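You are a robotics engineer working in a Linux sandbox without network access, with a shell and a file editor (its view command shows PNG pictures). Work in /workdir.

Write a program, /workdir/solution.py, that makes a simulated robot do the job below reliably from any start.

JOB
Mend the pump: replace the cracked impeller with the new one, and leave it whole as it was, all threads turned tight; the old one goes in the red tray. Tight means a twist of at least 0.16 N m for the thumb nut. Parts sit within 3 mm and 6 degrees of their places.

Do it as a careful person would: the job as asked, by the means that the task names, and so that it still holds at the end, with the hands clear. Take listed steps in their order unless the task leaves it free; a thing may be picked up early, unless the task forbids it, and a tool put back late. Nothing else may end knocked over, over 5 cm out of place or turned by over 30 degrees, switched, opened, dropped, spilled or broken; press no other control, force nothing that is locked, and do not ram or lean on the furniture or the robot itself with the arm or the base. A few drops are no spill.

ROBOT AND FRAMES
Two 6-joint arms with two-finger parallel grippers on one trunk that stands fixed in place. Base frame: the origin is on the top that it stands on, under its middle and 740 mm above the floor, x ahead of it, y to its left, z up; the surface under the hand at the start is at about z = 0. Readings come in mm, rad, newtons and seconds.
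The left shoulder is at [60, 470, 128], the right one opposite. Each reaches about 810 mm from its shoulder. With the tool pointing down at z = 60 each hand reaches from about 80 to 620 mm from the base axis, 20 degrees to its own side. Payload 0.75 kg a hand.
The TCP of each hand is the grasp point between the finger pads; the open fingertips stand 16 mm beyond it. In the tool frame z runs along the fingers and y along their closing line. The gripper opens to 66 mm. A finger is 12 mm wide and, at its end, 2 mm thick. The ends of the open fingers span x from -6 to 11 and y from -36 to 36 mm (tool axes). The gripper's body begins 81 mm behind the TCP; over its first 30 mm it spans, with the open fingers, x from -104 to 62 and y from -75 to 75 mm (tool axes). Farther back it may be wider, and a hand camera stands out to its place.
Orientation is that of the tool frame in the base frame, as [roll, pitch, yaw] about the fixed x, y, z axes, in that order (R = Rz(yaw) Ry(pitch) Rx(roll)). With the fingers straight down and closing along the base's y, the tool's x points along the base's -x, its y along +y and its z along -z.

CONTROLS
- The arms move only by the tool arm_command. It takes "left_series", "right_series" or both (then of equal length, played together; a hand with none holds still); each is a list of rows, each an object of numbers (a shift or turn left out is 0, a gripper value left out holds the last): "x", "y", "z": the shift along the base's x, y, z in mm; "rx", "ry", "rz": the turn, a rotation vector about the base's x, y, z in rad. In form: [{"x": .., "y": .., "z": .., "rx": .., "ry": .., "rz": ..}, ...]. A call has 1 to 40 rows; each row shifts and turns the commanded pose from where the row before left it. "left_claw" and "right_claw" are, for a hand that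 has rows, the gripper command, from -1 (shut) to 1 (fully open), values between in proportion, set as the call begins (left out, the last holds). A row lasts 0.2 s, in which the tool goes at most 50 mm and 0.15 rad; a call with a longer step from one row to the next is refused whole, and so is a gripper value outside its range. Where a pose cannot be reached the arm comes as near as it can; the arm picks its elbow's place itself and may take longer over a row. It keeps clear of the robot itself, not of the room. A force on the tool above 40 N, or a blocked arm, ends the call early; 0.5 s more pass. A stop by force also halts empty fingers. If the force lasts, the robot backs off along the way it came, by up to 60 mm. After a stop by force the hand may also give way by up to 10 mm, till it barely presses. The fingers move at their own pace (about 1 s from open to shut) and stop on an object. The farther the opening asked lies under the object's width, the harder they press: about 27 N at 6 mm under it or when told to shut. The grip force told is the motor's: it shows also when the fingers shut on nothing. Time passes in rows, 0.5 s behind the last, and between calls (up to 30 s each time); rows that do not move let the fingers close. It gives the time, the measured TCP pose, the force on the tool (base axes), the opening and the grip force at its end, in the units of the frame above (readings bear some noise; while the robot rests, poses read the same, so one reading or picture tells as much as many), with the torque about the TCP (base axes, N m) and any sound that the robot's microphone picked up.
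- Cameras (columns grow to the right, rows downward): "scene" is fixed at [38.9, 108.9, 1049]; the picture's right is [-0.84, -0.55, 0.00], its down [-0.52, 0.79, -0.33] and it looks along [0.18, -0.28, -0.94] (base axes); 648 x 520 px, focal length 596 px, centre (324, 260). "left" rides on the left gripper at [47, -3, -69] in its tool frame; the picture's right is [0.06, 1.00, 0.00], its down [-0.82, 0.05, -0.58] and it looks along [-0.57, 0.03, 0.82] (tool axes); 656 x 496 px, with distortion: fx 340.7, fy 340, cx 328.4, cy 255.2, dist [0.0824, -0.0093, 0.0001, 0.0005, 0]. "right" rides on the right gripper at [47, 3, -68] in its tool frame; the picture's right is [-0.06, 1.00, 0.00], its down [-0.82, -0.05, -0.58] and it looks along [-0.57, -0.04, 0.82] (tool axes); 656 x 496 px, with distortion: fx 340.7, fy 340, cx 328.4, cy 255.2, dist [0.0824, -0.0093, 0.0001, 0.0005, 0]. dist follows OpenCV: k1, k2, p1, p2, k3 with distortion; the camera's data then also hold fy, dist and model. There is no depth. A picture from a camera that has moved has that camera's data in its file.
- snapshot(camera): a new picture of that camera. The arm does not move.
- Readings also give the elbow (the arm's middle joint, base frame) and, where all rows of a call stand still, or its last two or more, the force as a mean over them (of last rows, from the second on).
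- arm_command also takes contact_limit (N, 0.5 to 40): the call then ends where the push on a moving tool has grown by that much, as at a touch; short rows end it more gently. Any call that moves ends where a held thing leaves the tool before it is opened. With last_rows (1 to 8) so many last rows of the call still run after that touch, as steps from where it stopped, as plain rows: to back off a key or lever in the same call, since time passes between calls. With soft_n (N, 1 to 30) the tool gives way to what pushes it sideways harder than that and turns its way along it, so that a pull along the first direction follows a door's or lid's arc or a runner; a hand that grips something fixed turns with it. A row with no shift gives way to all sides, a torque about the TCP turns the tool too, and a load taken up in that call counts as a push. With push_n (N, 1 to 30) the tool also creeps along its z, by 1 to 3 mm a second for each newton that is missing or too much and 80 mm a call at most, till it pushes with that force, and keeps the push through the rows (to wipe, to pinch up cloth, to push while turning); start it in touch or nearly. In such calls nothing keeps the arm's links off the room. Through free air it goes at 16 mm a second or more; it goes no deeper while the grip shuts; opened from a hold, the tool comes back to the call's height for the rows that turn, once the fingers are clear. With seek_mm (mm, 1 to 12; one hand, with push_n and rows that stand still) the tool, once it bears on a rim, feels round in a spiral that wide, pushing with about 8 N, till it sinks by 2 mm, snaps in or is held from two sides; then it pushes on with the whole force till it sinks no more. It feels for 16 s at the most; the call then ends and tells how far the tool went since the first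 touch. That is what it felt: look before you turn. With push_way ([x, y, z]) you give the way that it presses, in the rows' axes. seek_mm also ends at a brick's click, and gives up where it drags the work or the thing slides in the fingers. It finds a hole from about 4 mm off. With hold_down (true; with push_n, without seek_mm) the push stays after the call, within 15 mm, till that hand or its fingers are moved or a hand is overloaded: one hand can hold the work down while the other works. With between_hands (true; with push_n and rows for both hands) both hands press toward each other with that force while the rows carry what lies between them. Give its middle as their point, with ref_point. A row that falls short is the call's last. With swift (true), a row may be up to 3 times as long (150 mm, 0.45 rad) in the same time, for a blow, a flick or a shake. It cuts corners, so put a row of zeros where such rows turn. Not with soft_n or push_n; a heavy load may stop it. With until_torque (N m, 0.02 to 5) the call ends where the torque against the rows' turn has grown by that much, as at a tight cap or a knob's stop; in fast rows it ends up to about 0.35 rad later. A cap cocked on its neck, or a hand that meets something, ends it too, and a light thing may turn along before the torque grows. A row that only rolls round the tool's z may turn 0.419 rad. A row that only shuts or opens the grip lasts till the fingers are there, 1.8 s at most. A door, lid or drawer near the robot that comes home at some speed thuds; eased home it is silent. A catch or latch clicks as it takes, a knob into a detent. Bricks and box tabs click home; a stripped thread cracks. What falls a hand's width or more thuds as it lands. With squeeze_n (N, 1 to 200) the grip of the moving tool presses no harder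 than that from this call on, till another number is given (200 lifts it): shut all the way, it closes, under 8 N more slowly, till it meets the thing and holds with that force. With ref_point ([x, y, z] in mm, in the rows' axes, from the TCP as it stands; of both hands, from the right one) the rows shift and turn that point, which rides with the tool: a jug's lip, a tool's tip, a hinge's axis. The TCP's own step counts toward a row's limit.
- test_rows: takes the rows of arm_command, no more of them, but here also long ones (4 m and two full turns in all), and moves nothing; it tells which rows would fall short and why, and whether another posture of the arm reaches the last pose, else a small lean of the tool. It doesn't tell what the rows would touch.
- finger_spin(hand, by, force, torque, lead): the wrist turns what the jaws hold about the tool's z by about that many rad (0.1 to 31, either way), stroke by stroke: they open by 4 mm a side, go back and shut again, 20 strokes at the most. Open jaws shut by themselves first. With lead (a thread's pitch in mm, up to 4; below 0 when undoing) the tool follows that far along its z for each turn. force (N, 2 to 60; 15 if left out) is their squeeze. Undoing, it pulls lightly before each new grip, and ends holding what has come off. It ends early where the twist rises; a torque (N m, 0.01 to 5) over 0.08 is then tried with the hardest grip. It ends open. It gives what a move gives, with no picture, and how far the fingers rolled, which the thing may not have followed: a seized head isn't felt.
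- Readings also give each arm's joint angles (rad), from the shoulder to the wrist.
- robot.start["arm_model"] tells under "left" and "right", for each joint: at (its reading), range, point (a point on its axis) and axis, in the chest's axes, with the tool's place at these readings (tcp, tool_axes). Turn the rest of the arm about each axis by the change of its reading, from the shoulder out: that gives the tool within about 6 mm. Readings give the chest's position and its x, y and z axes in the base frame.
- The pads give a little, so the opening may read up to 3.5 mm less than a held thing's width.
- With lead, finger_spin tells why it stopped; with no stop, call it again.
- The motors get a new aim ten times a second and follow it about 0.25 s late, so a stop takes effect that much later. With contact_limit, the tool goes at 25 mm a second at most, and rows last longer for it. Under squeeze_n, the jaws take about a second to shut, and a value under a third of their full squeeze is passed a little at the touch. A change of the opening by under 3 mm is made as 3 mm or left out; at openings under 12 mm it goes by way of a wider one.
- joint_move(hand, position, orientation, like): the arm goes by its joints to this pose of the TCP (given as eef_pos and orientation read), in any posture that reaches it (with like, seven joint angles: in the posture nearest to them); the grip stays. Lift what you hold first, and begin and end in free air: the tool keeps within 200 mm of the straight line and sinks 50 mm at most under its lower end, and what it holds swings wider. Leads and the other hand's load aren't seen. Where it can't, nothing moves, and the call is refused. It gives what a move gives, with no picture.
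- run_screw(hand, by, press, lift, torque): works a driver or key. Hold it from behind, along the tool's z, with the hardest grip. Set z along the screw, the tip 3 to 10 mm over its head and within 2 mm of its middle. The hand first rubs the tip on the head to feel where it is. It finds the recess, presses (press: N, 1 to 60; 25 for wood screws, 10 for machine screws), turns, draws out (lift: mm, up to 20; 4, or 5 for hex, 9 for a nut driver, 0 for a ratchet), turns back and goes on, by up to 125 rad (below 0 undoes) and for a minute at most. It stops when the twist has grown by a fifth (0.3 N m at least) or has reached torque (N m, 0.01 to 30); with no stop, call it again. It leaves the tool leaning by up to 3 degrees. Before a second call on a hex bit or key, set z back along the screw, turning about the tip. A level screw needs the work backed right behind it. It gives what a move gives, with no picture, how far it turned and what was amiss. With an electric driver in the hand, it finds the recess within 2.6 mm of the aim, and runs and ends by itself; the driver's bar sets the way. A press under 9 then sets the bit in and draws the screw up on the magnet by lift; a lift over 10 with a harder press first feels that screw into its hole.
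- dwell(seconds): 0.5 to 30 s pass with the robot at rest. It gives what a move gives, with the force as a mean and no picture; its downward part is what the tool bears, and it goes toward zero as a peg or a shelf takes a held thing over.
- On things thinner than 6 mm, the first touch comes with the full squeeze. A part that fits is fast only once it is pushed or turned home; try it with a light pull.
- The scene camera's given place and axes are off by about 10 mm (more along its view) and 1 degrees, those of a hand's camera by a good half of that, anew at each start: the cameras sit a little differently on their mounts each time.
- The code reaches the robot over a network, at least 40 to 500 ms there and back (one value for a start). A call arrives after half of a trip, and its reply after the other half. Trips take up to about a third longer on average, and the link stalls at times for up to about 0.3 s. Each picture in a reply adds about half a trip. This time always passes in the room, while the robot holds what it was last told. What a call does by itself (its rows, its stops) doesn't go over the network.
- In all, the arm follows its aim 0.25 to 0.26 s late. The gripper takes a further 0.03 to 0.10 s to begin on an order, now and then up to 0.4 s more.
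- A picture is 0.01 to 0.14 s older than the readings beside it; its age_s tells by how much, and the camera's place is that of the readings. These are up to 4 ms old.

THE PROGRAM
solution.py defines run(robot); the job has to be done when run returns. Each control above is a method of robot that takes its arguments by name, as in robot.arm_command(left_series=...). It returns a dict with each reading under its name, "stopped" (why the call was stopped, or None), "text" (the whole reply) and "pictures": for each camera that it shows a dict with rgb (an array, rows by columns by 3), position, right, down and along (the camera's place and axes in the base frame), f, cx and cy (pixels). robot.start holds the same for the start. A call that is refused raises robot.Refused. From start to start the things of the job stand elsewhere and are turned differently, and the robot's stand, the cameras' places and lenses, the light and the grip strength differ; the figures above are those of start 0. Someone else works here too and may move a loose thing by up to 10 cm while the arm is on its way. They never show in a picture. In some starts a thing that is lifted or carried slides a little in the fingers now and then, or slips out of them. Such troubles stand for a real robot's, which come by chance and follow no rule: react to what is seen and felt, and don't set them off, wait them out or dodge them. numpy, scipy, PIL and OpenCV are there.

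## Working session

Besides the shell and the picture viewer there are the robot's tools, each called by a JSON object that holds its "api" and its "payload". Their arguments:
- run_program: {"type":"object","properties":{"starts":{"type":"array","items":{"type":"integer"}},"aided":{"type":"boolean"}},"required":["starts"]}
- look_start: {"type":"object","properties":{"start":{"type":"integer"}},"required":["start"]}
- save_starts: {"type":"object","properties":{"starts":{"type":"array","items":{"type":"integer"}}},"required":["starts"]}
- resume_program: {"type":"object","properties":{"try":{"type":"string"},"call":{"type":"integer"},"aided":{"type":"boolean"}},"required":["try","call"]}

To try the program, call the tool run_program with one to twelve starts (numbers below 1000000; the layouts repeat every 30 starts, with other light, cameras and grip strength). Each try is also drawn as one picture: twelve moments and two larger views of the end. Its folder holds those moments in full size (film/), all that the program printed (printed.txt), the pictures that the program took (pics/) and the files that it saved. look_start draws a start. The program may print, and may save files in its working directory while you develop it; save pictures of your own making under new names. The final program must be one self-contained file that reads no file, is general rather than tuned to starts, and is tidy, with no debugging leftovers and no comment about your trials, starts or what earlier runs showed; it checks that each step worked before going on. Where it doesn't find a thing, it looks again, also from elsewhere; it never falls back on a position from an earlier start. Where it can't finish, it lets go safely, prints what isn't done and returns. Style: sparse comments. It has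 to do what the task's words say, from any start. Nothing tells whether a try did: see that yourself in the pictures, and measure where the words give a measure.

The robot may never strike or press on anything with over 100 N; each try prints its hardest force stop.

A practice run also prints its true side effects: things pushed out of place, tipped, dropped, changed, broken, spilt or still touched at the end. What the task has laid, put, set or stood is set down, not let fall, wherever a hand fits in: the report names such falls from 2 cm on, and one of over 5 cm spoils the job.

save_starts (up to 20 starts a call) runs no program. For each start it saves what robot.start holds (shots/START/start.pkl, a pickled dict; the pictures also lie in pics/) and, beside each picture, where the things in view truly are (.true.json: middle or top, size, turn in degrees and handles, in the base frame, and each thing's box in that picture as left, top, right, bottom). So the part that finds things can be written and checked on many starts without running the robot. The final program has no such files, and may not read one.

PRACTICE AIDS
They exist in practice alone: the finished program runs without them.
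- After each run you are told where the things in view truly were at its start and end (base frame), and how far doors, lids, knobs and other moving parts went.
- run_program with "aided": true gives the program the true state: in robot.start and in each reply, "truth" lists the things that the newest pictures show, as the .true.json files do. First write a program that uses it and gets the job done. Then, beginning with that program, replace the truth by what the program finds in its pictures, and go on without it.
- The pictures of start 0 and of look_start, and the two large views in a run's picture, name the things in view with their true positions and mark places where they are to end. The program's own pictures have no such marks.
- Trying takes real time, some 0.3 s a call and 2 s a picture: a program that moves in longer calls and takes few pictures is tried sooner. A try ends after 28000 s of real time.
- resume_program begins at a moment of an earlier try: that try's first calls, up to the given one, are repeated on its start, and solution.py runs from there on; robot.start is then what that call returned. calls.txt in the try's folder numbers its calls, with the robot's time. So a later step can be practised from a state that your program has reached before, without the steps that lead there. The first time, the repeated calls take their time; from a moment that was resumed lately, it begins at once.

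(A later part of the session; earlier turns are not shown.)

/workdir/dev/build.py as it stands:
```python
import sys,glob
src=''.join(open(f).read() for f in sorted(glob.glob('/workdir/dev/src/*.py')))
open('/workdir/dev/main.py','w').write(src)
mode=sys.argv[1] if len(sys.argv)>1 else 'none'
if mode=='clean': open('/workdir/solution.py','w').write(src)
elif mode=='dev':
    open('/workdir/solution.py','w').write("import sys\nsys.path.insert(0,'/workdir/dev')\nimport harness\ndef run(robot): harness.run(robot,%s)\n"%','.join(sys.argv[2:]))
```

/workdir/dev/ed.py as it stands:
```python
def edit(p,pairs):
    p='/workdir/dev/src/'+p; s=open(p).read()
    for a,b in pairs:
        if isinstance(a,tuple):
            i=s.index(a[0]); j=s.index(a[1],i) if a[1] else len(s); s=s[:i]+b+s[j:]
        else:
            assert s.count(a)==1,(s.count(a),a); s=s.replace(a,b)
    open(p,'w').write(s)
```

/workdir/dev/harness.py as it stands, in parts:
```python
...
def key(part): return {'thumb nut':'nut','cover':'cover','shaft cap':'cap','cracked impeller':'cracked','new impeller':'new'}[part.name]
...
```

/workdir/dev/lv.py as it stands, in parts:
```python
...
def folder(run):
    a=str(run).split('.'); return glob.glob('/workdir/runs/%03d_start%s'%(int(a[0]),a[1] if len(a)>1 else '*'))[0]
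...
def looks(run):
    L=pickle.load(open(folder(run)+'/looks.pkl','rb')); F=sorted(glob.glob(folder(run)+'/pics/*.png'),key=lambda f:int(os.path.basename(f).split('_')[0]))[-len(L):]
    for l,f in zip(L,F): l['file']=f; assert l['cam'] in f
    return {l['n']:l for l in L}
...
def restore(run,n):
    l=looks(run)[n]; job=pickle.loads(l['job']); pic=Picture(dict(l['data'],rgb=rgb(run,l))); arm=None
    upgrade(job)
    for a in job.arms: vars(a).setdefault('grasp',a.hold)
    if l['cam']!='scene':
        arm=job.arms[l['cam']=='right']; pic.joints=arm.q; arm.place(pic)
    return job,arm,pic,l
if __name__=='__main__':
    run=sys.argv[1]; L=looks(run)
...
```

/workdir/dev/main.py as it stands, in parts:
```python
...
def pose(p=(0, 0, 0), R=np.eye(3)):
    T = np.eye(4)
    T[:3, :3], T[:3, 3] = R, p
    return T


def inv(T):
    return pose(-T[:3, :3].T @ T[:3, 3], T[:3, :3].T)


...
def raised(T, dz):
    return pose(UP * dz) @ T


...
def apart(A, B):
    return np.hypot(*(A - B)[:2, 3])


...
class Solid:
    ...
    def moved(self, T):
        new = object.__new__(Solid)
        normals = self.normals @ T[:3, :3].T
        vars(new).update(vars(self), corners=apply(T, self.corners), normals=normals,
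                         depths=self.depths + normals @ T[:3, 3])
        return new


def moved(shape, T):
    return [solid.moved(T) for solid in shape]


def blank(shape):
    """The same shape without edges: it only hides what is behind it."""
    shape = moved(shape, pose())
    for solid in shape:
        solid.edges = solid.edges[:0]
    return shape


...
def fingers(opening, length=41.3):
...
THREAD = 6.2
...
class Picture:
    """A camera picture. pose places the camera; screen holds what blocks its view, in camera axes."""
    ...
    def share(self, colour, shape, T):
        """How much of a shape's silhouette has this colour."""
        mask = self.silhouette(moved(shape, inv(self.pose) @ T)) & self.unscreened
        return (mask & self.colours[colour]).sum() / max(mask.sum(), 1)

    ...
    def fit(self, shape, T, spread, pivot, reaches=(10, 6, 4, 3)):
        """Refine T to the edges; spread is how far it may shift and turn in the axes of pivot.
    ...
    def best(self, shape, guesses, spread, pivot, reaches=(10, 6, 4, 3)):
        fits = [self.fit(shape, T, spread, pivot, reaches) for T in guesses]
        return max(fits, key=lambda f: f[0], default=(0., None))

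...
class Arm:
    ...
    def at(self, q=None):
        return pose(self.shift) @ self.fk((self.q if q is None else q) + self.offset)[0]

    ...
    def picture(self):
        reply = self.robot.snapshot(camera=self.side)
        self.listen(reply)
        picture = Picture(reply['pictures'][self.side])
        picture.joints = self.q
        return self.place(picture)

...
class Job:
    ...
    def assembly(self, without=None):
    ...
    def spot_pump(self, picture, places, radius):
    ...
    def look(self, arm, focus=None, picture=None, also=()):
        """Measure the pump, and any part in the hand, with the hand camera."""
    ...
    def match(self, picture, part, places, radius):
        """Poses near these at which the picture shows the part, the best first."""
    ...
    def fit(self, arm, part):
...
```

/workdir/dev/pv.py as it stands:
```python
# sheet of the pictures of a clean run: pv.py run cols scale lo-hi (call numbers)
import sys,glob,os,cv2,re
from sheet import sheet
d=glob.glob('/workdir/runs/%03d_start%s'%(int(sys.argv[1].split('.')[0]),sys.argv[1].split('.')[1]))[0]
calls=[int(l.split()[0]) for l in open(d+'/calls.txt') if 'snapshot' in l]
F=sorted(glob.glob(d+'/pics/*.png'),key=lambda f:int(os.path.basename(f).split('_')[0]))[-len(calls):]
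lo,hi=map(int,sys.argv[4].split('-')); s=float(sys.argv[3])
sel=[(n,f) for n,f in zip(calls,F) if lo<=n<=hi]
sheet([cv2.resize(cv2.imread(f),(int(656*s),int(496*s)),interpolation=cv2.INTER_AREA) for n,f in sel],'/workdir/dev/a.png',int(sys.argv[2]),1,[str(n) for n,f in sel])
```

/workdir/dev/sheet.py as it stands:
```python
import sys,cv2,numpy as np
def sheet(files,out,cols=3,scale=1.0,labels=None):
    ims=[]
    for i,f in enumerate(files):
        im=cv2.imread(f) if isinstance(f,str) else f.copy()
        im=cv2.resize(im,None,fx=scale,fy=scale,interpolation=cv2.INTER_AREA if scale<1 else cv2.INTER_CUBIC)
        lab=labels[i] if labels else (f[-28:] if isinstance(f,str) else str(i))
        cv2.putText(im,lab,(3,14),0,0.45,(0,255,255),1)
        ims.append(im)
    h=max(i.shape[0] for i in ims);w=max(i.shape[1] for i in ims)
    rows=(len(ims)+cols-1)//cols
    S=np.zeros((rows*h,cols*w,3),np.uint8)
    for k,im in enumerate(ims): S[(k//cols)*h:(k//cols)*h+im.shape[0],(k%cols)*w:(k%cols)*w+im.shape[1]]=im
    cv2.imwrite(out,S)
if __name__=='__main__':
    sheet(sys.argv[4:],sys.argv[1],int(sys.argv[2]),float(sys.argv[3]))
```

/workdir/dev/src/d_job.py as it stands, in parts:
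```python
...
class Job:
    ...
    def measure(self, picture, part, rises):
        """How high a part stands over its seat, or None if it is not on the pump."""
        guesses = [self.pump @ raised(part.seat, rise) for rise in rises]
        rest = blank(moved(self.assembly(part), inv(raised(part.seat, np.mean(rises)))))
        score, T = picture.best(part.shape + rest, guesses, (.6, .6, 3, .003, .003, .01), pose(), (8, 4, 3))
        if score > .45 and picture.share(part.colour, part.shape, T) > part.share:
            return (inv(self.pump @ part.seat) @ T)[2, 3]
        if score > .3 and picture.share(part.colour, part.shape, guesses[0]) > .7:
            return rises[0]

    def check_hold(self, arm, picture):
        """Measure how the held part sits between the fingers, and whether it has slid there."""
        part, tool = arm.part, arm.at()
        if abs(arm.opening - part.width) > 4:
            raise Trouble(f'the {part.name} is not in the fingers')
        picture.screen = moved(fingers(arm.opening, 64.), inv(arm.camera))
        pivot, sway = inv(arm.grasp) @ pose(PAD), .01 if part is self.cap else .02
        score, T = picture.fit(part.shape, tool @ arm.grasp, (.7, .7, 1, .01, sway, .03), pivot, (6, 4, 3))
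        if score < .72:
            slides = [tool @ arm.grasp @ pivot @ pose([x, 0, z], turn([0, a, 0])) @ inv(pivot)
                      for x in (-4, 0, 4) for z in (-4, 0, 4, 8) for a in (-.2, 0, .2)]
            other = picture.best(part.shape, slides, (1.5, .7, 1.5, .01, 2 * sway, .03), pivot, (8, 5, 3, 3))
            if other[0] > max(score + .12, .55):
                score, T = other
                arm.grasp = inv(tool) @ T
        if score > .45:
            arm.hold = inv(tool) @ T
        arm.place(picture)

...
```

View /workdir/dev/a.png

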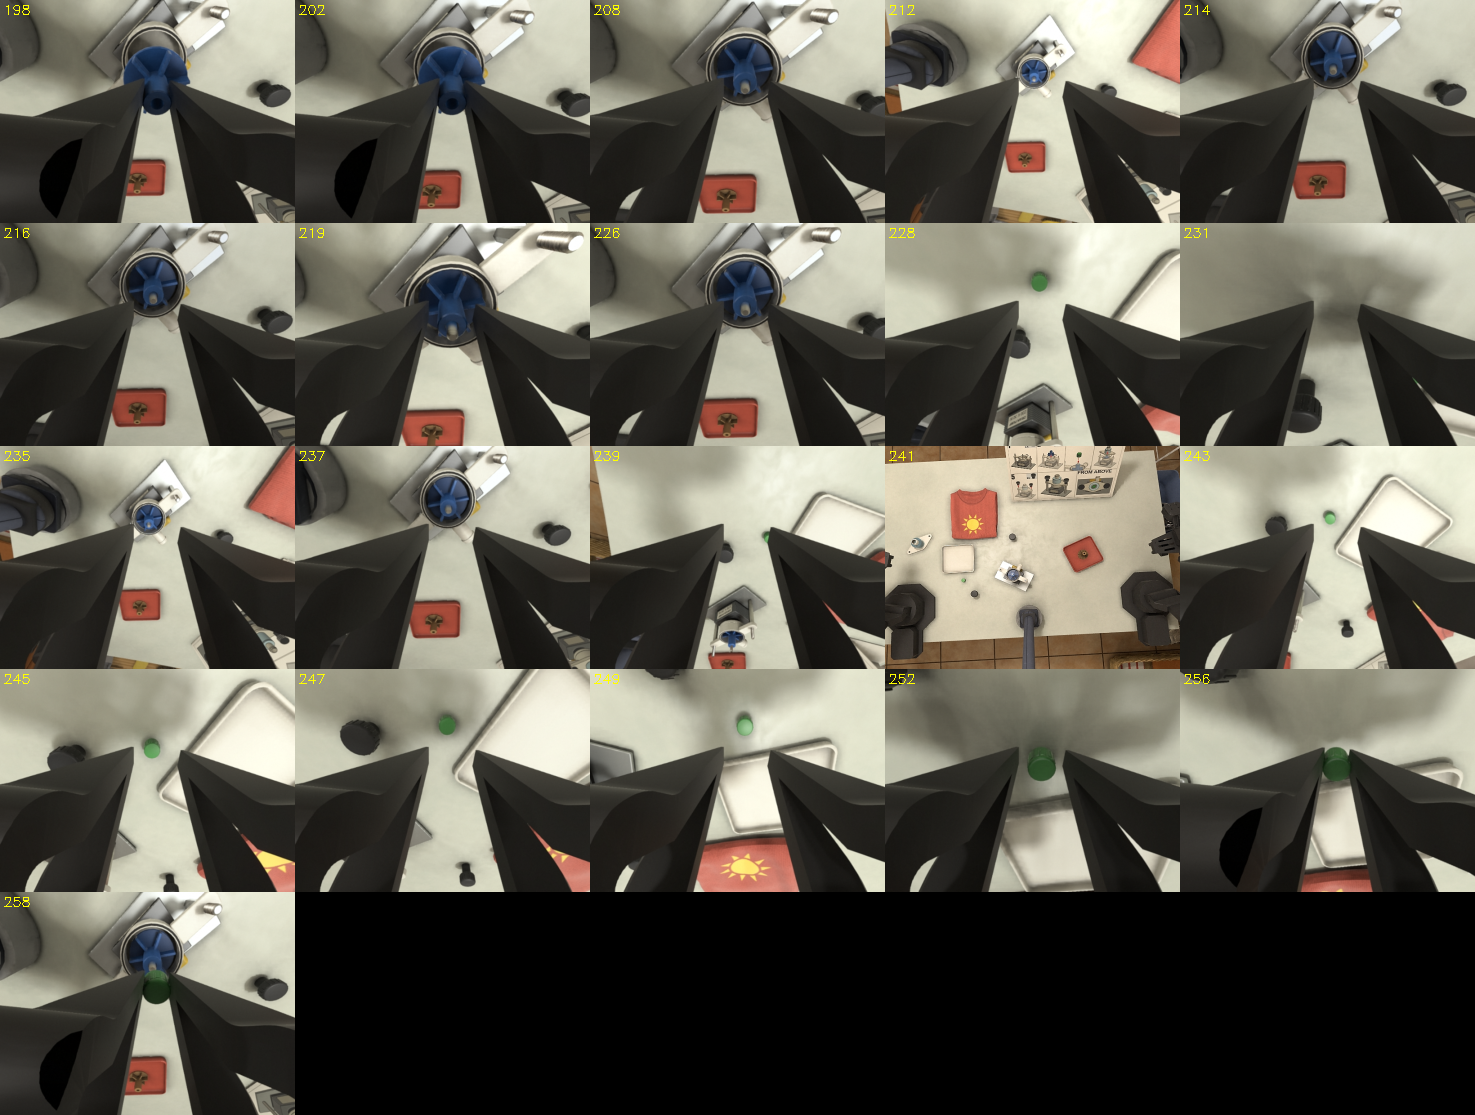

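```bash
cd /workdir; for p in "new impeller" "shaft cap" "cover" "thumb nut" "cracked impeller"; do echo "== $p"; cat runs/04[0-9]_*/log.txt runs/05*/log.txt 2>/dev/null | grep "measure $p" | sed "s/.*measure $p sc //" | awk '{print $1, $2}' | sort -n | awk '{a[NR]=$0} END{printf "n=%d low: ",NR; for(i=1;i<=14&&i<=NR;i++) printf "(%s) ",a[i]; print " median " a[int(NR/2)]}'; done; cat runs/04[0-9]_*/log.txt runs/05*/log.txt | grep "measure new" | sed "s/.*sc //" | awk '{printf "%s/%s ",$1,$2}'
```

```text
== new impeller
n=28 low: (0.37 None) (0.38 None) (0.40 None) (0.40 None) (0.41 9.31) (0.41 None) (0.44 None) (0.47 None) (0.49 1.29) (0.50 None) (0.52 0.15) (0.57 -0.39) (0.60 0.75) (0.61 0.58)  median 0.61 0.58
== shaft cap
n=70 low: (0.26 None) (0.29 None) (0.29 None) (0.31 None) (0.31 None) (0.31 None) (0.32 None) (0.32 None) (0.36 None) (0.67 None) (0.73 -0.72) (0.73 -0.97) (0.77 0.19) (0.81 -0.62)  median 0.90 0.44
== cover
n=44 low: (0.21 None) (0.23 None) (0.24 None) (0.26 None) (0.26 None) (0.65 0.01) (0.71 0.01) (0.72 -0.24) (0.73 0.06) (0.75 -0.35) (0.75 0.17) (0.76 0.08) (0.76 0.15) (0.76 0.32)  median 0.80 0.17
== thumb nut
n=466 low: (0.04 None) (0.04 None) (0.05 None) (0.05 None) (0.05 None) (0.07 None) (0.07 None) (0.07 None) (0.07 None) (0.10 None) (0.11 None) (0.11 None) (0.12 None) (0.14 None)  median 0.83 3.36
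== cracked impeller
n=24 low: (0.41 1.4) (0.48 1.23) (0.50 1.61) (0.52 0.77) (0.54 0.71) (0.55 1.96) (0.56 0.29) (0.56 0.45) (0.56 0.74) (0.58 0.64) (0.58 1.62) (0.59 1.07) (0.59 1.72) (0.61 1.25)  median 0.59 1.07
0.40/None 0.73/0.71 0.60/0.75 0.37/None 0.70/0.21 0.67/0.06 0.62/-0.2 0.67/0.37 0.69/2.08 0.66/0.12 0.40/None 0.67/0.51 0.41/9.31 0.63/0.33 0.38/None 0.65/0.13 0.52/0.15 0.57/-0.39 0.49/1.29 0.71/-0.21 0.61/0.58 0.47/None 0.44/None 0.41/None 0.63/-0.34 0.50/None 0.75/-0.12 0.83/0.14 
```

```bash
cd /workdir/dev; cat > an38.py <<'EOF'
import sys,re,glob
from lv import *
res={}
for d in sorted(glob.glob('/workdir/runs/0[345]*_*')):
    if not os.path.exists(d+'/looks.pkl'): continue
    run='%d.%s'%(int(d.split('/')[-1][:3]),d.split('start')[-1]); done=set()
    for line in open(d+'/log.txt'):
        m=re.match(r'\s*(\d+)\s+\d+\s+measure (new impeller|cracked impeller|shaft cap|cover) sc (\S+) (\S+)',line)
        if not m or m[1] in done: continue
        try:
            if int(m[1]) not in looks(run): continue
            n=int(m[1]); done.add(m[1]); job,arm,pic,l=restore(run,n)
            part=[p for p in job.parts if p.name==m[2]][0]; job.look(arm,part,pic)
        except Exception as e: continue
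        pump=[t for t in l['truth'] or [] if 'drain' in t['name']]; tt=[t for t in l['truth'] or [] if key(part) in t['name'] and 'tilt' in t]
        on=None if not pump else bool(tt and np.hypot(*(np.array(tt[0]['centre'])-pump[0]['centre'])[:2])<12)
        res.setdefault((part.name,on),[]).append((round(pic.share(part.colour,part.shape,job.pump@part.seat),2),float(m[3]),m[4]))
for k,v in sorted(res.items(),key=str):
    v=sorted(v); print(k,len(v),' '.join('%.2f/%.2f%s'%(a,b,'N'*(c=='None')) for a,b,c in (v[:12] if k[1] else v[-12:])))
EOF
python an38.py
```

```text
('cover', False) 5 0.00/0.21N 0.00/0.23N 0.00/0.24N 0.00/0.26N 0.00/0.26N
('cover', True) 103 0.18/0.71 0.18/0.75 0.19/0.65 0.19/0.71 0.19/0.73 0.19/0.76 0.19/0.76 0.19/0.79 0.19/0.80 0.19/0.84 0.20/0.68 0.20/0.72
('cracked impeller', True) 44 0.73/0.63 0.74/0.70 0.77/0.57 0.78/0.62 0.78/0.63 0.78/0.64 0.79/0.68 0.81/0.55 0.81/0.77 0.82/0.69 0.83/0.56 0.83/0.58
('new impeller', False) 7 0.00/0.40N 0.00/0.40N 0.00/0.41N 0.00/0.44N 0.00/0.47N 0.00/0.50N 0.01/0.37N
('new impeller', True) 31 0.83/0.67 0.84/0.47 0.84/0.57 0.86/0.51 0.86/0.67 0.87/0.61 0.87/0.69 0.88/0.55 0.88/0.62 0.88/0.62 0.88/0.62 0.88/0.63
('shaft cap', False) 9 0.00/0.26N 0.00/0.29N 0.00/0.29N 0.00/0.31N 0.00/0.31N 0.00/0.31N 0.00/0.32N 0.00/0.36N 0.00/0.67N
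('shaft cap', None) 1 0.00/0.32N
('shaft cap', True) 141 0.61/0.97 0.62/0.97 0.63/0.89 0.63/1.00 0.64/0.94 0.64/1.00 0.65/0.97 0.67/1.00 0.67/1.00 0.68/0.95 0.68/0.95 0.68/1.00
```

```bash
cd /workdir/dev; cat > an39.py <<'EOF'
import sys,glob,os,json,pickle
from lv import *
def clean(run,n,start=3):
    d=folder(run); calls=[int(l.split()[0]) for l in open(d+'/calls.txt') if 'snapshot' in l]
    F=sorted(glob.glob(d+'/pics/*.png'),key=lambda f:int(os.path.basename(f).split('_')[0]))[-len(calls):]
    f=F[calls.index(n)]; data=json.load(open(f[:-4]+'.json'))
    class R: start=pickle.load(open('/workdir/shots/3/start.pkl','rb'))
    job=Job(R); pic=Picture(dict(data,rgb=cv2.imread(f)[:,:,::-1]))
    return job,job.arms['right' in f],pic
if __name__=='__main__':
  for n in (208,214,216,226):
    job,arm,pic=clean('55.139',n)
    for p in job.parts: p.fitted=p is job.new
    pic.screen=moved(fingers(26,64.),inv(arm.camera))
    job.pump=job.spot_pump(pic,[(175,50)],110); part=job.new
    rest=blank(moved(job.assembly(part),inv(raised(part.seat,4.5)))); out=[]
    for rise in (0,3,6,9):
        s,T=pic.fit(part.shape+rest,job.pump@raised(part.seat,rise),(.6,.6,3,.003,.003,.01),pose(),(8,4,3))
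        out.append('%d: sc %.2f rise %.1f share %.2f'%(rise,s,(inv(job.pump@part.seat)@T)[2,3],pic.share('blue',part.shape,T)))
    print(n,job.pump[:3,3],out)
EOF
python an39.py
```

```text
208 [178.8  67.8   2.8] ['0: sc 0.50 rise 0.5 share 0.83', '3: sc 0.49 rise 0.7 share 0.83', '6: sc 0.33 rise 5.3 share 0.79', '9: sc 0.45 rise 12.7 share 0.71']
214 [178.8  68.2   2.8] ['0: sc 0.46 rise 0.8 share 0.86', '3: sc 0.42 rise 1.6 share 0.85', '6: sc 0.40 rise 2.2 share 0.84', '9: sc 0.28 rise 9.2 share 0.79']
216 [179.1  68.    2.9] ['0: sc 0.52 rise 1.0 share 0.85', '3: sc 0.53 rise 1.6 share 0.85', '6: sc 0.58 rise 2.1 share 0.84', '9: sc 0.33 rise 10.0 share 0.78']
226 [178.9  67.7   3.2] ['0: sc 0.53 rise 1.7 share 0.83', '3: sc 0.55 rise 2.1 share 0.83', '6: sc 0.56 rise 2.5 share 0.82', '9: sc 0.42 rise 12.7 share 0.72']
```

```bash
cd /workdir/dev; cat > /tmp/e.py <<'EOF'
from ed import edit
edit('d_job.py',[
(('''        score, T = picture.best(part.shape + rest, guesses, (.6''','''    def check_hold'''),
'''        fits = [picture.fit(part.shape + rest, T, (.6, .6, 3, .003, .003, .01), pose(), (8, 4, 3)) for T in guesses]
        score, T = max(fits, key=lambda fit: fit[0] + picture.share(part.colour, part.shape, fit[1]))
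        if score > .45 and picture.share(part.colour, part.shape, T) > part.share:
            return (inv(self.pump @ part.seat) @ T)[2, 3]
        if score > .3 and picture.share(part.colour, part.shape, guesses[0]) > .6:
            return rises[0]

'''),
])
EOF
PYTHONPATH=. python /tmp/e.py; python build.py none; cat > an40.py <<'EOF'
# replay measure() with the new ranking against what was logged
import sys,re,glob,multiprocessing as mp
from lv import *
def one(d):
    out=[]
    run='%d.%s'%(int(d.split('/')[-1][:3]),d.split('start')[-1]); done=set()
    for line in open(d+'/log.txt'):
        m=re.match(r'\s*(\d+)\s+\d+\s+measure (.*) sc (\S+) (\S+) believed (\S+)',line)
        if not m or m[1] in done or int(m[1]) not in looks(run): continue
        n=int(m[1]); done.add(m[1]); job,arm,pic,l=restore(run,n); st=l['stack']
        rises=None
        parts=[p for p in job.parts if p.name==m[2]]
        part=min(parts,key=lambda p:apart(job.pump@p.seat,arm.at()))
        if 'sight' in st: continue
        rises=np.arange(0,part.entry,3) if 'check_seat' in st else [0,3,6,9] if 'push_home' in st else [THREAD,THREAD+3,THREAD+6] if 'unscrew' in st else [0,2,4]
        try: job.look(arm,part,pic)
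        except Trouble: continue
        r=job.measure(pic,part,rises); old=None if m[4]=='None' else float(m[4])
        out.append(((r is None)!=(old is None) or r is not None and abs(r-old)>.7,run,n,part.name,st[-4:-2],old,r))
    return out
if __name__=='__main__':
    with mp.Pool(2) as p: res=sum(p.map(one,sorted(glob.glob('/workdir/runs/04[46789]_*')+glob.glob('/workdir/runs/05[0-4]_*')),1),[])
    print(len(res))
    for r in res:
        if r[0]: print(*r[1:])
EOF
python an40.py
```

```text
144
44.88 235 shaft cap ['fit', 'push_home'] 1.75 0.6950287146442662
44.91 199 new impeller ['fit', 'push_home'] 9.31 0
```

```bash
cd /workdir/dev; python build.py clean; cp ../solution.py solution_056.py; rm -rf src_056; cp -r src src_056; awk 'length>120' ../solution.py | wc -l
```

```text
0
```

{"api": "run_program", "payload": {"starts": [144,145,146,147,148,149,150,151,152,153,154,155]}}

```text
start 144: the program ran to its end; ended at 570 s after 328 calls; force stops 0; side effects: none; picture: runs/056_start144/film.png
truly, at the start (base frame, mm): drain pump middle [171.0, 94.0, 49.0], turned -54.0 degrees; new impeller middle [179.0, 280.0, 20.0], turned 161.0 degrees; pump cover middle [166.0, 91.0, 100.0], turned -54.0 degrees; shaft cap middle [166.0, 91.0, 96.0], turned -54.0 degrees; thumb nut middle [136.0, 133.0, 93.0], turned -54.0 degrees; thumb nut middle [197.0, 49.0, 93.0], turned -54.0 degrees; red tray top [225.0, -221.0, 4.0], turned -81.0 degrees; small red t-shirt middle [396.0, 254.0, 11.0], its own corners (two of the hem, then the upper outer ends) [[505.0, 281.0, 12.0], [505.0, 207.0, 8.0], [426.0, 188.0, 9.0], [424.0, 319.0, 11.0]], the middle of its top edge [508.0, 259.0, 8.0], 27% lying open; red tray middle [225.0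, -221.0, 7.0], turned -81.0 degrees; pump leaflet middle [550.0, -120.0, 133.0], turned -90.0 degrees; spares tray middle [179.0, 280.0, 7.0], turned -109.0 degrees
truly, at the end (base frame, mm): drain pump middle [171.0, 96.0, 49.0], turned -54.0 degrees; new impeller middle [179.0, 280.0, 20.0], turned 161.0 degrees; pump cover middle [425.0, 431.0, 28.0], turned 16.0 degrees; shaft cap middle [321.0, 107.0, 7.0], turned -34.0 degrees; thumb nut middle [324.0, 42.0, 16.0], turned -112.0 degrees; thumb nut middle [251.0, 416.0, 16.0], turned -71.0 degrees; cracked impeller middle [172.0, 113.0, 79.0], turned -42.0 degrees; red tray top [225.0, -221.0, 4.0], turned -81.0 degrees; spares tray middle [179.0, 280.0, 7.0], turned -109.0 degrees; red tray middle [225.0, -221.0, 7.0], turned -81.0 degrees; small red t-shirt middle [396.0, 254.0, 11.0], its own corners (two of the hem, then the upper outer ends) [[505.0, 281.0, 12.0], [505.0, 207.0, 8.0], [426.0, 188.0, 9.0], [424.0, 319.0, 11.0]], the middle of its top edge [508.0, 259.0, 8.0], 27% lying open
Trouble: the cracked impeller does not come off the pump.
Trouble: the cracked impeller does not come off the pump.
Trouble: the cracked impeller is not to be seen.
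Trouble: the cracked impeller is not to be seen.
Trouble: the cracked impeller is not on the pump.
Trouble: the cracked impeller is not to be seen.
Stopped: could not discard the cracked impeller. Not done: discard the cracked impeller, fit the new impeller, fit the shaft cap, fit the cover, fit the thumb nut, fit the thumb nut

start 145: the program ran to its end; ended at 453 s after 263 calls; force stops 0; side effects: none; picture: runs/056_start145/film.png
truly, at the start (base frame, mm): drain pump middle [309.0, 40.0, 49.0], turned -93.0 degrees; new impeller middle [272.0, 253.0, 20.0], turned -175.0 degrees; pump cover middle [304.0, 40.0, 100.0], turned -93.0 degrees; shaft cap middle [304.0, 40.0, 96.0], turned -93.0 degrees; thumb nut middle [307.0, 92.0, 93.0], turned -93.0 degrees; thumb nut middle [301.0, -12.0, 93.0], turned -93.0 degrees; red tray top [279.0, -134.0, 4.0], turned -67.0 degrees; spares tray middle [272.0, 253.0, 7.0], turned -85.0 degrees; red tray middle [279.0, -134.0, 7.0], turned -67.0 degrees; small red t-shirt middle [446.0, 254.0, 11.0], its own corners (two of the hem, then the upper outer ends) [[555.0, 281.0, 12.0], [555.0, 207.0, 8.0], [476.0, 188.0, 9.0], [474.0, 319.0, 11.0]], the middle of its top edge [558.0, 259.0, 8.0], 27% lying open; pump leaflet middle [600.0, -120.0, 133.0], turned -90.0 degrees
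truly, at the end (base frame, mm): drain pump middle [311.0, 40.0, 49.0], turned -87.0 degrees; new impeller middle [306.0, 40.0, 73.0], turned 172.0 degrees; pump cover middle [306.0, 432.0, 28.0], turned -31.0 degrees; shaft cap middle [97.0, 65.0, 7.0], turned -107.0 degrees; thumb nut middle [159.0, 122.0, 16.0], turned 170.0 degrees; thumb nut middle [153.0, -38.0, 16.0], turned -156.0 degrees; cracked impeller middle [277.0, -133.0, 20.0], turned -95.0 degrees; red tray top [279.0, -134.0, 4.0], turned -67.0 degrees; spares tray middle [272.0, 253.0, 7.0], turned -85.0 degrees; small red t-shirt middle [446.0, 254.0, 11.0], its own corners (two of the hem, then the upper outer ends) [[555.0, 281.0, 12.0], [555.0, 207.0, 8.0], [476.0, 188.0, 9.0], [474.0, 319.0, 11.0]], the middle of its top edge [558.0, 259.0, 8.0], 27% lying open; red tray middle [279.0, -134.0, 7.0], turned -67.0 degrees
Trouble: the shaft cap is not where it was.
Trouble: the shaft cap is not where it was.
Trouble: the shaft cap is not where it was.
Trouble: the shaft cap is not where it was.
Trouble: the shaft cap is not where it was.
Trouble: the shaft cap is not where it was.
Stopped: could not fit the shaft cap. Not done: fit the shaft cap, fit the cover, fit the thumb nut, fit the thumb nut

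start 146: the program ran to its end; ended at 786 s after 469 calls; force stops 0; side effects: none; picture: runs/056_start146/film.png
truly, at the start (base frame, mm): drain pump middle [166.0, -40.0, 49.0], turned -103.0 degrees; new impeller middle [68.0, 243.0, 20.0], turned 176.0 degrees; pump cover middle [161.0, -39.0, 100.0], turned -103.0 degrees; thumb nut middle [172.0, 12.0, 93.0], turned -103.0 degrees; thumb nut middle [149.0, -89.0, 93.0], turned -103.0 degrees; red tray top [81.0, -256.0, 4.0], turned -108.0 degrees; pump leaflet middle [450.0, -170.0, 133.0], turned -90.0 degrees; small red t-shirt middle [296.0, 204.0, 11.0], its own corners (two of the hem, then the upper outer ends) [[405.0, 231.0, 12.0], [405.0, 157.0, 8.0], [326.0, 138.0, 9.0], [324.0, 269.0, 11.0]], the middle of its top edge [408.0, 209.0, 8.0], 27% lying open; red tray middle [81.0, -256.0, 7.0], turned -108.0 degrees
truly, at the end (base frame, mm): drain pump middle [167.0, -38.0, 49.0], turned -104.0 degrees; pump cover middle [163.0, -36.0, 100.0], turned -104.0 degrees; thumb nut middle [175.0, 13.0, 93.0], turned 153.0 degrees; thumb nut middle [150.0, -88.0, 93.0], turned 148.0 degrees; cracked impeller middle [80.0, -255.0, 20.0], turned -94.0 degrees; red tray top [81.0, -256.0, 4.0], turned -108.0 degrees; red tray middle [81.0, -256.0, 7.0], turned -108.0 degrees; small red t-shirt middle [296.0, 204.0, 11.0], its own corners (two of the hem, then the upper outer ends) [[405.0, 231.0, 12.0], [405.0, 157.0, 8.0], [326.0, 138.0, 9.0], [324.0, 269.0, 11.0]], the middle of its top edge [408.0, 209.0, 8.0], 27% lying open; spares tray middle [68.0, 243.0, 7.0], turned -94.0 degrees; pump leaflet middle [450.0, -170.0, 133.0], turned -90.0 degrees
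Thumb nut tightened with 0.37 N m.
Thumb nut tightened with 0.39 N m.

start 147: the program ran to its end; ended at 680 s after 409 calls; force stops 0; side effects: none; picture: runs/056_start147/film.png
truly, at the start (base frame, mm): drain pump middle [171.0, 101.0, 49.0], turned -117.0 degrees; new impeller middle [218.0, 284.0, 20.0], turned 172.0 degrees; pump cover middle [166.0, 103.0, 100.0], turned -117.0 degrees; shaft cap middle [166.0, 103.0, 96.0], turned -117.0 degrees; thumb nut middle [189.0, 150.0, 93.0], turned -117.0 degrees; thumb nut middle [143.0, 57.0, 93.0], turned -117.0 degrees; red tray top [174.0, -192.0, 4.0], turned -122.0 degrees; small red t-shirt middle [396.0, 254.0, 11.0], its own corners (two of the hem, then the upper outer ends) [[505.0, 281.0, 12.0], [505.0, 207.0, 8.0], [426.0, 188.0, 9.0], [424.0, 319.0, 11.0]], the middle of its top edge [508.0, 259.0, 8.0], 27% lying open; spares tray middle [218.0, 284.0, 7.0], turned -98.0 degrees; pump leaflet middle [549.0, -153.0, 133.0], turned -90.0 degrees; red tray middle [174.0, -192.0, 7.0], turned -122.0 degrees
truly, at the end (base frame, mm): drain pump middle [170.0, 99.0, 49.0], turned -116.0 degrees; pump cover middle [166.0, 100.0, 100.0], turned -116.0 degrees; shaft cap middle [166.0, 101.0, 96.0], turned -116.0 degrees; thumb nut middle [188.0, 148.0, 93.0], turned 144.0 degrees; thumb nut middle [143.0, 55.0, 93.0], turned 141.0 degrees; cracked impeller middle [169.0, -189.0, 20.0], turned -128.0 degrees; red tray top [174.0, -191.0, 4.0], turned -122.0 degrees; spares tray middle [218.0, 284.0, 7.0], turned -98.0 degrees; red tray middle [174.0, -191.0, 7.0], turned -122.0 degrees; small red t-shirt middle [396.0, 254.0, 11.0], its own corners (two of the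 hem, then the upper outer ends) [[505.0, 281.0, 12.0], [505.0, 207.0, 8.0], [426.0, 188.0, 9.0], [424.0, 319.0, 11.0]], the middle of its top edge [508.0, 259.0, 8.0], 27% lying open
Thumb nut tightened with 0.36 N m.
Thumb nut tightened with 0.31 N m.

start 148: the program ran to its end; ended at 894 s after 487 calls; force stops 0; side effects: none; picture: runs/056_start148/film.png
truly, at the start (base frame, mm): drain pump middle [305.0, 57.0, 49.0], turned -86.0 degrees; new impeller middle [182.0, 283.0, 20.0], turned 150.0 degrees; pump cover middle [299.0, 57.0, 100.0], turned -86.0 degrees; thumb nut middle [296.0, 108.0, 93.0], turned -86.0 degrees; thumb nut middle [303.0, 5.0, 93.0], turned -86.0 degrees; red tray top [179.0, -167.0, 4.0], turned -111.0 degrees; small red t-shirt middle [396.0, 254.0, 11.0], its own corners (two of the hem, then the upper outer ends) [[505.0, 281.0, 12.0], [505.0, 207.0, 8.0], [426.0, 188.0, 9.0], [424.0, 319.0, 11.0]], the middle of its top edge [508.0, 259.0, 8.0], 27% lying open; pump leaflet middle [550.0, -209.0, 133.0], turned -89.0 degrees; red tray middle [179.0, -167.0, 7.0], turned -111.0 degrees; spares tray middle [182.0, 283.0, 7.0], turned -120.0 degrees
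truly, at the end (base frame, mm): drain pump middle [308.0, 57.0, 49.0], turned -75.0 degrees; pump cover middle [303.0, 56.0, 100.0], turned -76.0 degrees; shaft cap middle [303.0, 55.0, 96.0], turned -78.0 degrees; thumb nut middle [290.0, 106.0, 93.0], turned 142.0 degrees; thumb nut middle [316.0, 5.0, 93.0], turned 167.0 degrees; cracked impeller middle [175.0, -162.0, 20.0], turned -77.0 degrees; red tray top [179.0, -167.0, 4.0], turned -111.0 degrees; spares tray middle [182.0, 283.0, 7.0], turned -120.0 degrees; small red t-shirt middle [396.0, 254.0, 11.0], its own corners (two of the hem, then the upper outer ends) [[505.0, 281.0, 12.0], [505.0, 207.0, 8.0], [426.0, 188.0, 9.0], [424.0, 319.0, 11.0]], the middle of its top edge [508.0, 259.0, 8.0], 27% lying open; red tray middle [179.0, -167.0, 7.0], turned -111.0 degrees; pump leaflet middle [550.0, -209.0, 133.0], turned -89.0 degrees
Thumb nut tightened with 0.35 N m.
Trouble: the thumb nut is too near the pump.
Thumb nut tightened with 0.35 N m.

start 149: the program ran to its end; ended at 715 s after 456 calls; force stops 0; side effects: none; picture: runs/056_start149/film.png
truly, at the start (base frame, mm): drain pump middle [180.0, -11.0, 49.0], turned 91.0 degrees; new impeller middle [84.0, -296.0, 20.0], turned 1.0 degrees; pump cover middle [185.0, -11.0, 100.0], turned 91.0 degrees; thumb nut middle [186.0, -63.0, 93.0], turned 91.0 degrees; thumb nut middle [184.0, 41.0, 93.0], turned 91.0 degrees; red tray top [73.0, 228.0, 4.0], turned 115.0 degrees; red tray middle [73.0, 228.0, 7.0], turned 115.0 degrees; spares tray middle [84.0, -296.0, 7.0], turned 91.0 degrees
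truly, at the end (base frame, mm): drain pump middle [183.0, -11.0, 49.0], turned 93.0 degrees; pump cover middle [188.0, -12.0, 100.0], turned 92.0 degrees; thumb nut middle [190.0, -63.0, 93.0], turned -11.0 degrees; thumb nut middle [186.0, 41.0, 93.0], turned -17.0 degrees; cracked impeller middle [76.0, 232.0, 20.0], turned 81.0 degrees; red tray top [73.0, 228.0, 4.0], turned 115.0 degrees; spares tray middle [84.0, -296.0, 7.0], turned 91.0 degrees; red tray middle [73.0, 228.0, 7.0], turned 115.0 degrees
Thumb nut tightened with 0.32 N m.
Thumb nut tightened with 0.32 N m.

start 150: the program ran to its end; ended at 830 s after 437 calls; force stops 0; side effects: none; picture: runs/056_start150/film.png
truly, at the start (base frame, mm): drain pump middle [171.0, -21.0, 49.0], turned -135.0 degrees; new impeller middle [246.0, 227.0, 20.0], turned 174.0 degrees; pump cover middle [167.0, -17.0, 100.0], turned -135.0 degrees; thumb nut middle [204.0, 19.0, 93.0], turned -135.0 degrees; thumb nut middle [131.0, -54.0, 93.0], turned -135.0 degrees; red tray top [219.0, -236.0, 4.0], turned -61.0 degrees; pump leaflet middle [602.0, -228.0, 133.0], turned -88.0 degrees; red tray middle [219.0, -236.0, 7.0], turned -61.0 degrees; spares tray middle [246.0, 227.0, 7.0], turned -96.0 degrees; small red t-shirt middle [446.0, 204.0, 11.0], its own corners (two of the hem, then the upper outer ends) [[555.0, 231.0, 12.0], [555.0, 157.0, 8.0], [476.0, 138.0, 9.0], [474.0, 269.0, 11.0]], the middle of its top edge [558.0, 209.0, 8.0], 27% lying open
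truly, at the end (base frame, mm): drain pump middle [173.0, -20.0, 49.0], turned -132.0 degrees; pump cover middle [170.0, -17.0, 100.0], turned -132.0 degrees; thumb nut middle [204.0, 22.0, 93.0], turned 127.0 degrees; thumb nut middle [134.0, -55.0, 93.0], turned 149.0 degrees; cracked impeller middle [221.0, -237.0, 20.0], turned -151.0 degrees; red tray top [219.0, -236.0, 4.0], turned -61.0 degrees; red tray middle [219.0, -236.0, 7.0], turned -61.0 degrees; spares tray middle [246.0, 227.0, 7.0], turned -96.0 degrees; small red t-shirt middle [446.0, 204.0, 11.0], its own corners (two of the hem, then the upper outer ends) [[555.0, 231.0, 12.0], [555.0, 157.0, 8.0], [476.0, 138.0, 9.0], [474.0, 269.0, 11.0]], the middle of its top edge [558.0, 209.0, 8.0], 27% lying open
Thumb nut tightened with 0.31 N m.
Thumb nut tightened with 0.38 N m.

start 151: the program ran to its end; ended at 733 s after 443 calls; force stops 0; side effects: none; picture: runs/056_start151/film.png
truly, at the start (base frame, mm): drain pump middle [138.0, 18.0, 49.0], turned -83.0 degrees; new impeller middle [67.0, 267.0, 20.0], turned -170.0 degrees; pump cover middle [133.0, 17.0, 100.0], turned -83.0 degrees; shaft cap middle [133.0, 17.0, 96.0], turned -83.0 degrees; thumb nut middle [127.0, 69.0, 93.0], turned -83.0 degrees; thumb nut middle [139.0, -35.0, 93.0], turned -83.0 degrees; red tray top [92.0, -146.0, 4.0], turned -87.0 degrees; pump leaflet middle [450.0, -120.0, 133.0], turned -90.0 degrees; small red t-shirt middle [296.0, 254.0, 11.0], its own corners (two of the hem, then the upper outer ends) [[405.0, 281.0, 12.0], [405.0, 207.0, 8.0], [326.0, 188.0, 9.0], [324.0, 319.0, 11.0]], the middle of its top edge [408.0, 259.0, 8.0], 27% lying open; red tray middle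 [92.0, -146.0, 7.0], turned -87.0 degrees; spares tray middle [67.0, 267.0, 7.0], turned -80.0 degrees
truly, at the end (base frame, mm): drain pump middle [141.0, 18.0, 49.0], turned -83.0 degrees; pump cover middle [136.0, 17.0, 100.0], turned -83.0 degrees; shaft cap middle [136.0, 17.0, 96.0], turned -84.0 degrees; thumb nut middle [130.0, 69.0, 93.0], turned 171.0 degrees; thumb nut middle [142.0, -34.0, 93.0], turned 170.0 degrees; cracked impeller middle [92.0, -146.0, 20.0], turned -76.0 degrees; red tray top [92.0, -146.0, 4.0], turned -87.0 degrees; small red t-shirt middle [296.0, 254.0, 11.0], its own corners (two of the hem, then the upper outer ends) [[405.0, 281.0, 12.0], [405.0, 207.0, 8.0], [326.0, 188.0, 9.0], [324.0, 319.0, 11.0]], the middle of its top edge [408.0, 259.0, 8.0], 27% lying open; spares tray middle [67.0, 267.0, 7.0], turned -80.0 degrees; red tray middle [92.0, -146.0, 7.0], turned -87.0 degrees; pump leaflet middle [450.0, -120.0, 133.0], turned -90.0 degrees
Thumb nut tightened with 0.38 N m.
Thumb nut tightened with 0.33 N m.

start 152: the program ran to its end; ended at 684 s after 437 calls; force stops 0; side effects: none; picture: runs/056_start152/film.png
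truly, at the start (base frame, mm): drain pump middle [193.0, -31.0, 49.0], turned 114.0 degrees; new impeller middle [99.0, -258.0, 20.0], turned -24.0 degrees; pump cover middle [197.0, -29.0, 100.0], turned 114.0 degrees; shaft cap middle [197.0, -29.0, 96.0], turned 114.0 degrees; thumb nut middle [218.0, -76.0, 93.0], turned 114.0 degrees; thumb nut middle [176.0, 19.0, 93.0], turned 114.0 degrees; red tray top [135.0, 172.0, 4.0], turned 88.0 degrees; red tray middle [135.0, 172.0, 7.0], turned 88.0 degrees; spares tray middle [99.0, -258.0, 7.0], turned 66.0 degrees
truly, at the end (base frame, mm): drain pump middle [196.0, -33.0, 49.0], turned 109.0 degrees; pump cover middle [201.0, -32.0, 100.0], turned 109.0 degrees; thumb nut middle [219.0, -80.0, 93.0], turned 1.0 degrees; thumb nut middle [184.0, 18.0, 93.0], turned 9.0 degrees; cracked impeller middle [137.0, 175.0, 20.0], turned 111.0 degrees; red tray top [135.0, 172.0, 4.0], turned 88.0 degrees; spares tray middle [99.0, -258.0, 7.0], turned 66.0 degrees; red tray middle [135.0, 172.0, 7.0], turned 88.0 degrees
Thumb nut tightened with 0.36 N m.
Thumb nut tightened with 0.33 N m.

start 153: the program ran to its end; ended at 664 s after 431 calls; force stops 0; side effects: none; picture: runs/056_start153/film.png
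truly, at the start (base frame, mm): drain pump middle [207.0, 58.0, 49.0], turned -49.0 degrees; new impeller middle [206.0, 281.0, 20.0], turned -162.0 degrees; pump cover middle [203.0, 55.0, 100.0], turned -49.0 degrees; thumb nut middle [169.0, 94.0, 93.0], turned -49.0 degrees; thumb nut middle [237.0, 15.0, 93.0], turned -49.0 degrees; red tray top [169.0, -221.0, 4.0], turned -51.0 degrees; pump leaflet middle [555.0, -123.0, 133.0], turned -89.0 degrees; small red t-shirt middle [396.0, 254.0, 11.0], its own corners (two of the hem, then the upper outer ends) [[505.0, 281.0, 12.0], [505.0, 207.0, 8.0], [426.0, 188.0, 9.0], [424.0, 319.0, 11.0]], the middle of its top edge [508.0, 259.0, 8.0], 27% lying open; spares tray middle [206.0, 281.0, 7.0], turned -72.0 degrees; red tray middle [169.0, -221.0, 7.0], turned -51.0 degrees
truly, at the end (base frame, mm): drain pump middle [210.0, 56.0, 49.0], turned -50.0 degrees; new impeller middle [205.0, 53.0, 73.0], turned 179.0 degrees; pump cover middle [206.0, 52.0, 100.0], turned -50.0 degrees; shaft cap middle [206.0, 53.0, 96.0], turned -48.0 degrees; thumb nut middle [172.0, 93.0, 93.0], turned -154.0 degrees; thumb nut middle [239.0, 13.0, 93.0], turned 164.0 degrees; cracked impeller middle [169.0, -222.0, 20.0], turned -57.0 degrees; red tray top [169.0, -221.0, 4.0], turned -51.0 degrees; spares tray middle [206.0, 281.0, 7.0], turned -72.0 degrees; red tray middle [169.0, -221.0, 7.0], turned -51.0 degrees; small red t-shirt middle [396.0, 254.0, 11.0], its own corners (two of the hem, then the upper outer ends) [[505.0, 281.0, 12.0], [505.0, 207.0, 8.0], [426.0, 188.0, 9.0], [424.0, 319.0, 11.0]], the middle of its top edge [508.0, 259.0, 8.0], 27% lying open
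Thumb nut tightened with 0.36 N m.
Thumb nut tightened with 0.36 N m.

start 154: the program ran to its end; ended at 686 s after 443 calls; force stops 0; side effects: none; picture: runs/056_start154/film.png
truly, at the start (base frame, mm): drain pump middle [152.0, 55.0, 49.0], turned -96.0 degrees; new impeller middle [209.0, 290.0, 20.0], turned -167.0 degrees; pump cover middle [147.0, 55.0, 100.0], turned -96.0 degrees; shaft cap middle [147.0, 55.0, 96.0], turned -96.0 degrees; thumb nut middle [153.0, 107.0, 93.0], turned -96.0 degrees; thumb nut middle [141.0, 4.0, 93.0], turned -96.0 degrees; red tray top [234.0, -198.0, 4.0], turned -84.0 degrees; pump leaflet middle [550.0, -120.0, 133.0], turned -90.0 degrees; small red t-shirt middle [396.0, 254.0, 11.0], its own corners (two of the hem, then the upper outer ends) [[505.0, 281.0, 12.0], [505.0, 207.0, 8.0], [426.0, 188.0, 9.0], [424.0, 319.0, 11.0]], the middle of its top edge [508.0, 259.0, 8.0], 27% lying open; red tray middle [234.0, -198.0, 7.0], turned -84.0 degrees; spares tray middle [209.0, 290.0, 7.0], turned -77.0 degrees
truly, at the end (base frame, mm): drain pump middle [154.0, 56.0, 49.0], turned -95.0 degrees; pump cover middle [149.0, 57.0, 100.0], turned -95.0 degrees; shaft cap middle [149.0, 57.0, 96.0], turned -96.0 degrees; thumb nut middle [153.0, 108.0, 93.0], turned 155.0 degrees; thumb nut middle [145.0, 5.0, 93.0], turned 159.0 degrees; cracked impeller middle [232.0, -201.0, 20.0], turned -117.0 degrees; red tray top [234.0, -198.0, 4.0], turned -84.0 degrees; spares tray middle [209.0, 290.0, 7.0], turned -77.0 degrees; red tray middle [234.0, -198.0, 7.0], turned -84.0 degrees; small red t-shirt middle [396.0, 254.0, 11.0], its own corners (two of the hem, then the upper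 outer ends) [[505.0, 281.0, 12.0], [505.0, 207.0, 8.0], [426.0, 188.0, 9.0], [424.0, 319.0, 11.0]], the middle of its top edge [508.0, 259.0, 8.0], 27% lying open
Thumb nut tightened with 0.40 N m.
Thumb nut tightened with 0.34 N m.

start 155: the program ran to its end; ended at 826 s after 457 calls; force stops 0; side effects: none; picture: runs/056_start155/film.png
truly, at the start (base frame, mm): drain pump middle [254.0, 71.0, 49.0], turned -87.0 degrees; new impeller middle [239.0, 336.0, 20.0], turned 180.0 degrees; pump cover middle [249.0, 71.0, 100.0], turned -87.0 degrees; thumb nut middle [246.0, 123.0, 93.0], turned -87.0 degrees; thumb nut middle [251.0, 19.0, 93.0], turned -87.0 degrees; red tray top [271.0, -223.0, 4.0], turned -102.0 degrees; red tray middle [271.0, -223.0, 7.0], turned -102.0 degrees; pump leaflet middle [604.0, -101.0, 133.0], turned -89.0 degrees; small red t-shirt middle [446.0, 254.0, 11.0], its own corners (two of the hem, then the upper outer ends) [[555.0, 281.0, 12.0], [555.0, 207.0, 8.0], [476.0, 188.0, 9.0], [474.0, 319.0, 11.0]], the middle of its top edge [558.0, 259.0, 8.0], 27% lying open; spares tray middle [239.0, 336.0, 7.0], turned -90.0 degrees
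truly, at the end (base frame, mm): drain pump middle [241.0, 68.0, 49.0], turned -83.0 degrees; pump cover middle [235.0, 67.0, 100.0], turned -84.0 degrees; shaft cap middle [235.0, 67.0, 96.0], turned -83.0 degrees; thumb nut middle [229.0, 119.0, 93.0], turned 177.0 degrees; thumb nut middle [241.0, 15.0, 93.0], turned 174.0 degrees; cracked impeller middle [269.0, -221.0, 20.0], turned -108.0 degrees; red tray top [272.0, -222.0, 4.0], turned -102.0 degrees; spares tray middle [239.0, 336.0, 7.0], turned -90.0 degrees; red tray middle [272.0, -222.0, 7.0], turned -102.0 degrees; small red t-shirt middle [446.0, 254.0, 11.0], its own corners (two of the hem, then the upper outer ends) [[555.0, 281.0, 12.0], [555.0, 207.0, 8.0], [476.0, 188.0, 9.0], [474.0, 319.0, 11.0]], the middle of its top edge [558.0, 259.0, 8.0], 27% lying open
Trouble: the new impeller is not where it was.
Thumb nut tightened with 0.31 N m.
Thumb nut tightened with 0.33 N m.
```

```bash
cd /workdir/dev; grep -n snapshot ../runs/056_start144/calls.txt | awk '{printf "%s ", $1}' | sed 's/[0-9]*://g'; python pv.py 56.144 6 .4 158-250
```

```text
3 4 6 8 10 11 14 16 18 21 24 34 37 43 46 49 52 55 57 59 67 69 72 87 90 93 96 99 102 105 107 110 116 118 121 126 128 134 136 139 146 148 155 158 160 163 169 177 180 183 185 189 192 199 207 210 212 214 216 218 220 222 224 226 229 231 233 235 237 239 243 246 249 251 253 255 257 259 261 263 266 268 270 272 274 276 280 283 286 288 292 295 298 300 302 304 306 308 310 312 315 317 319 321 323 325 
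```

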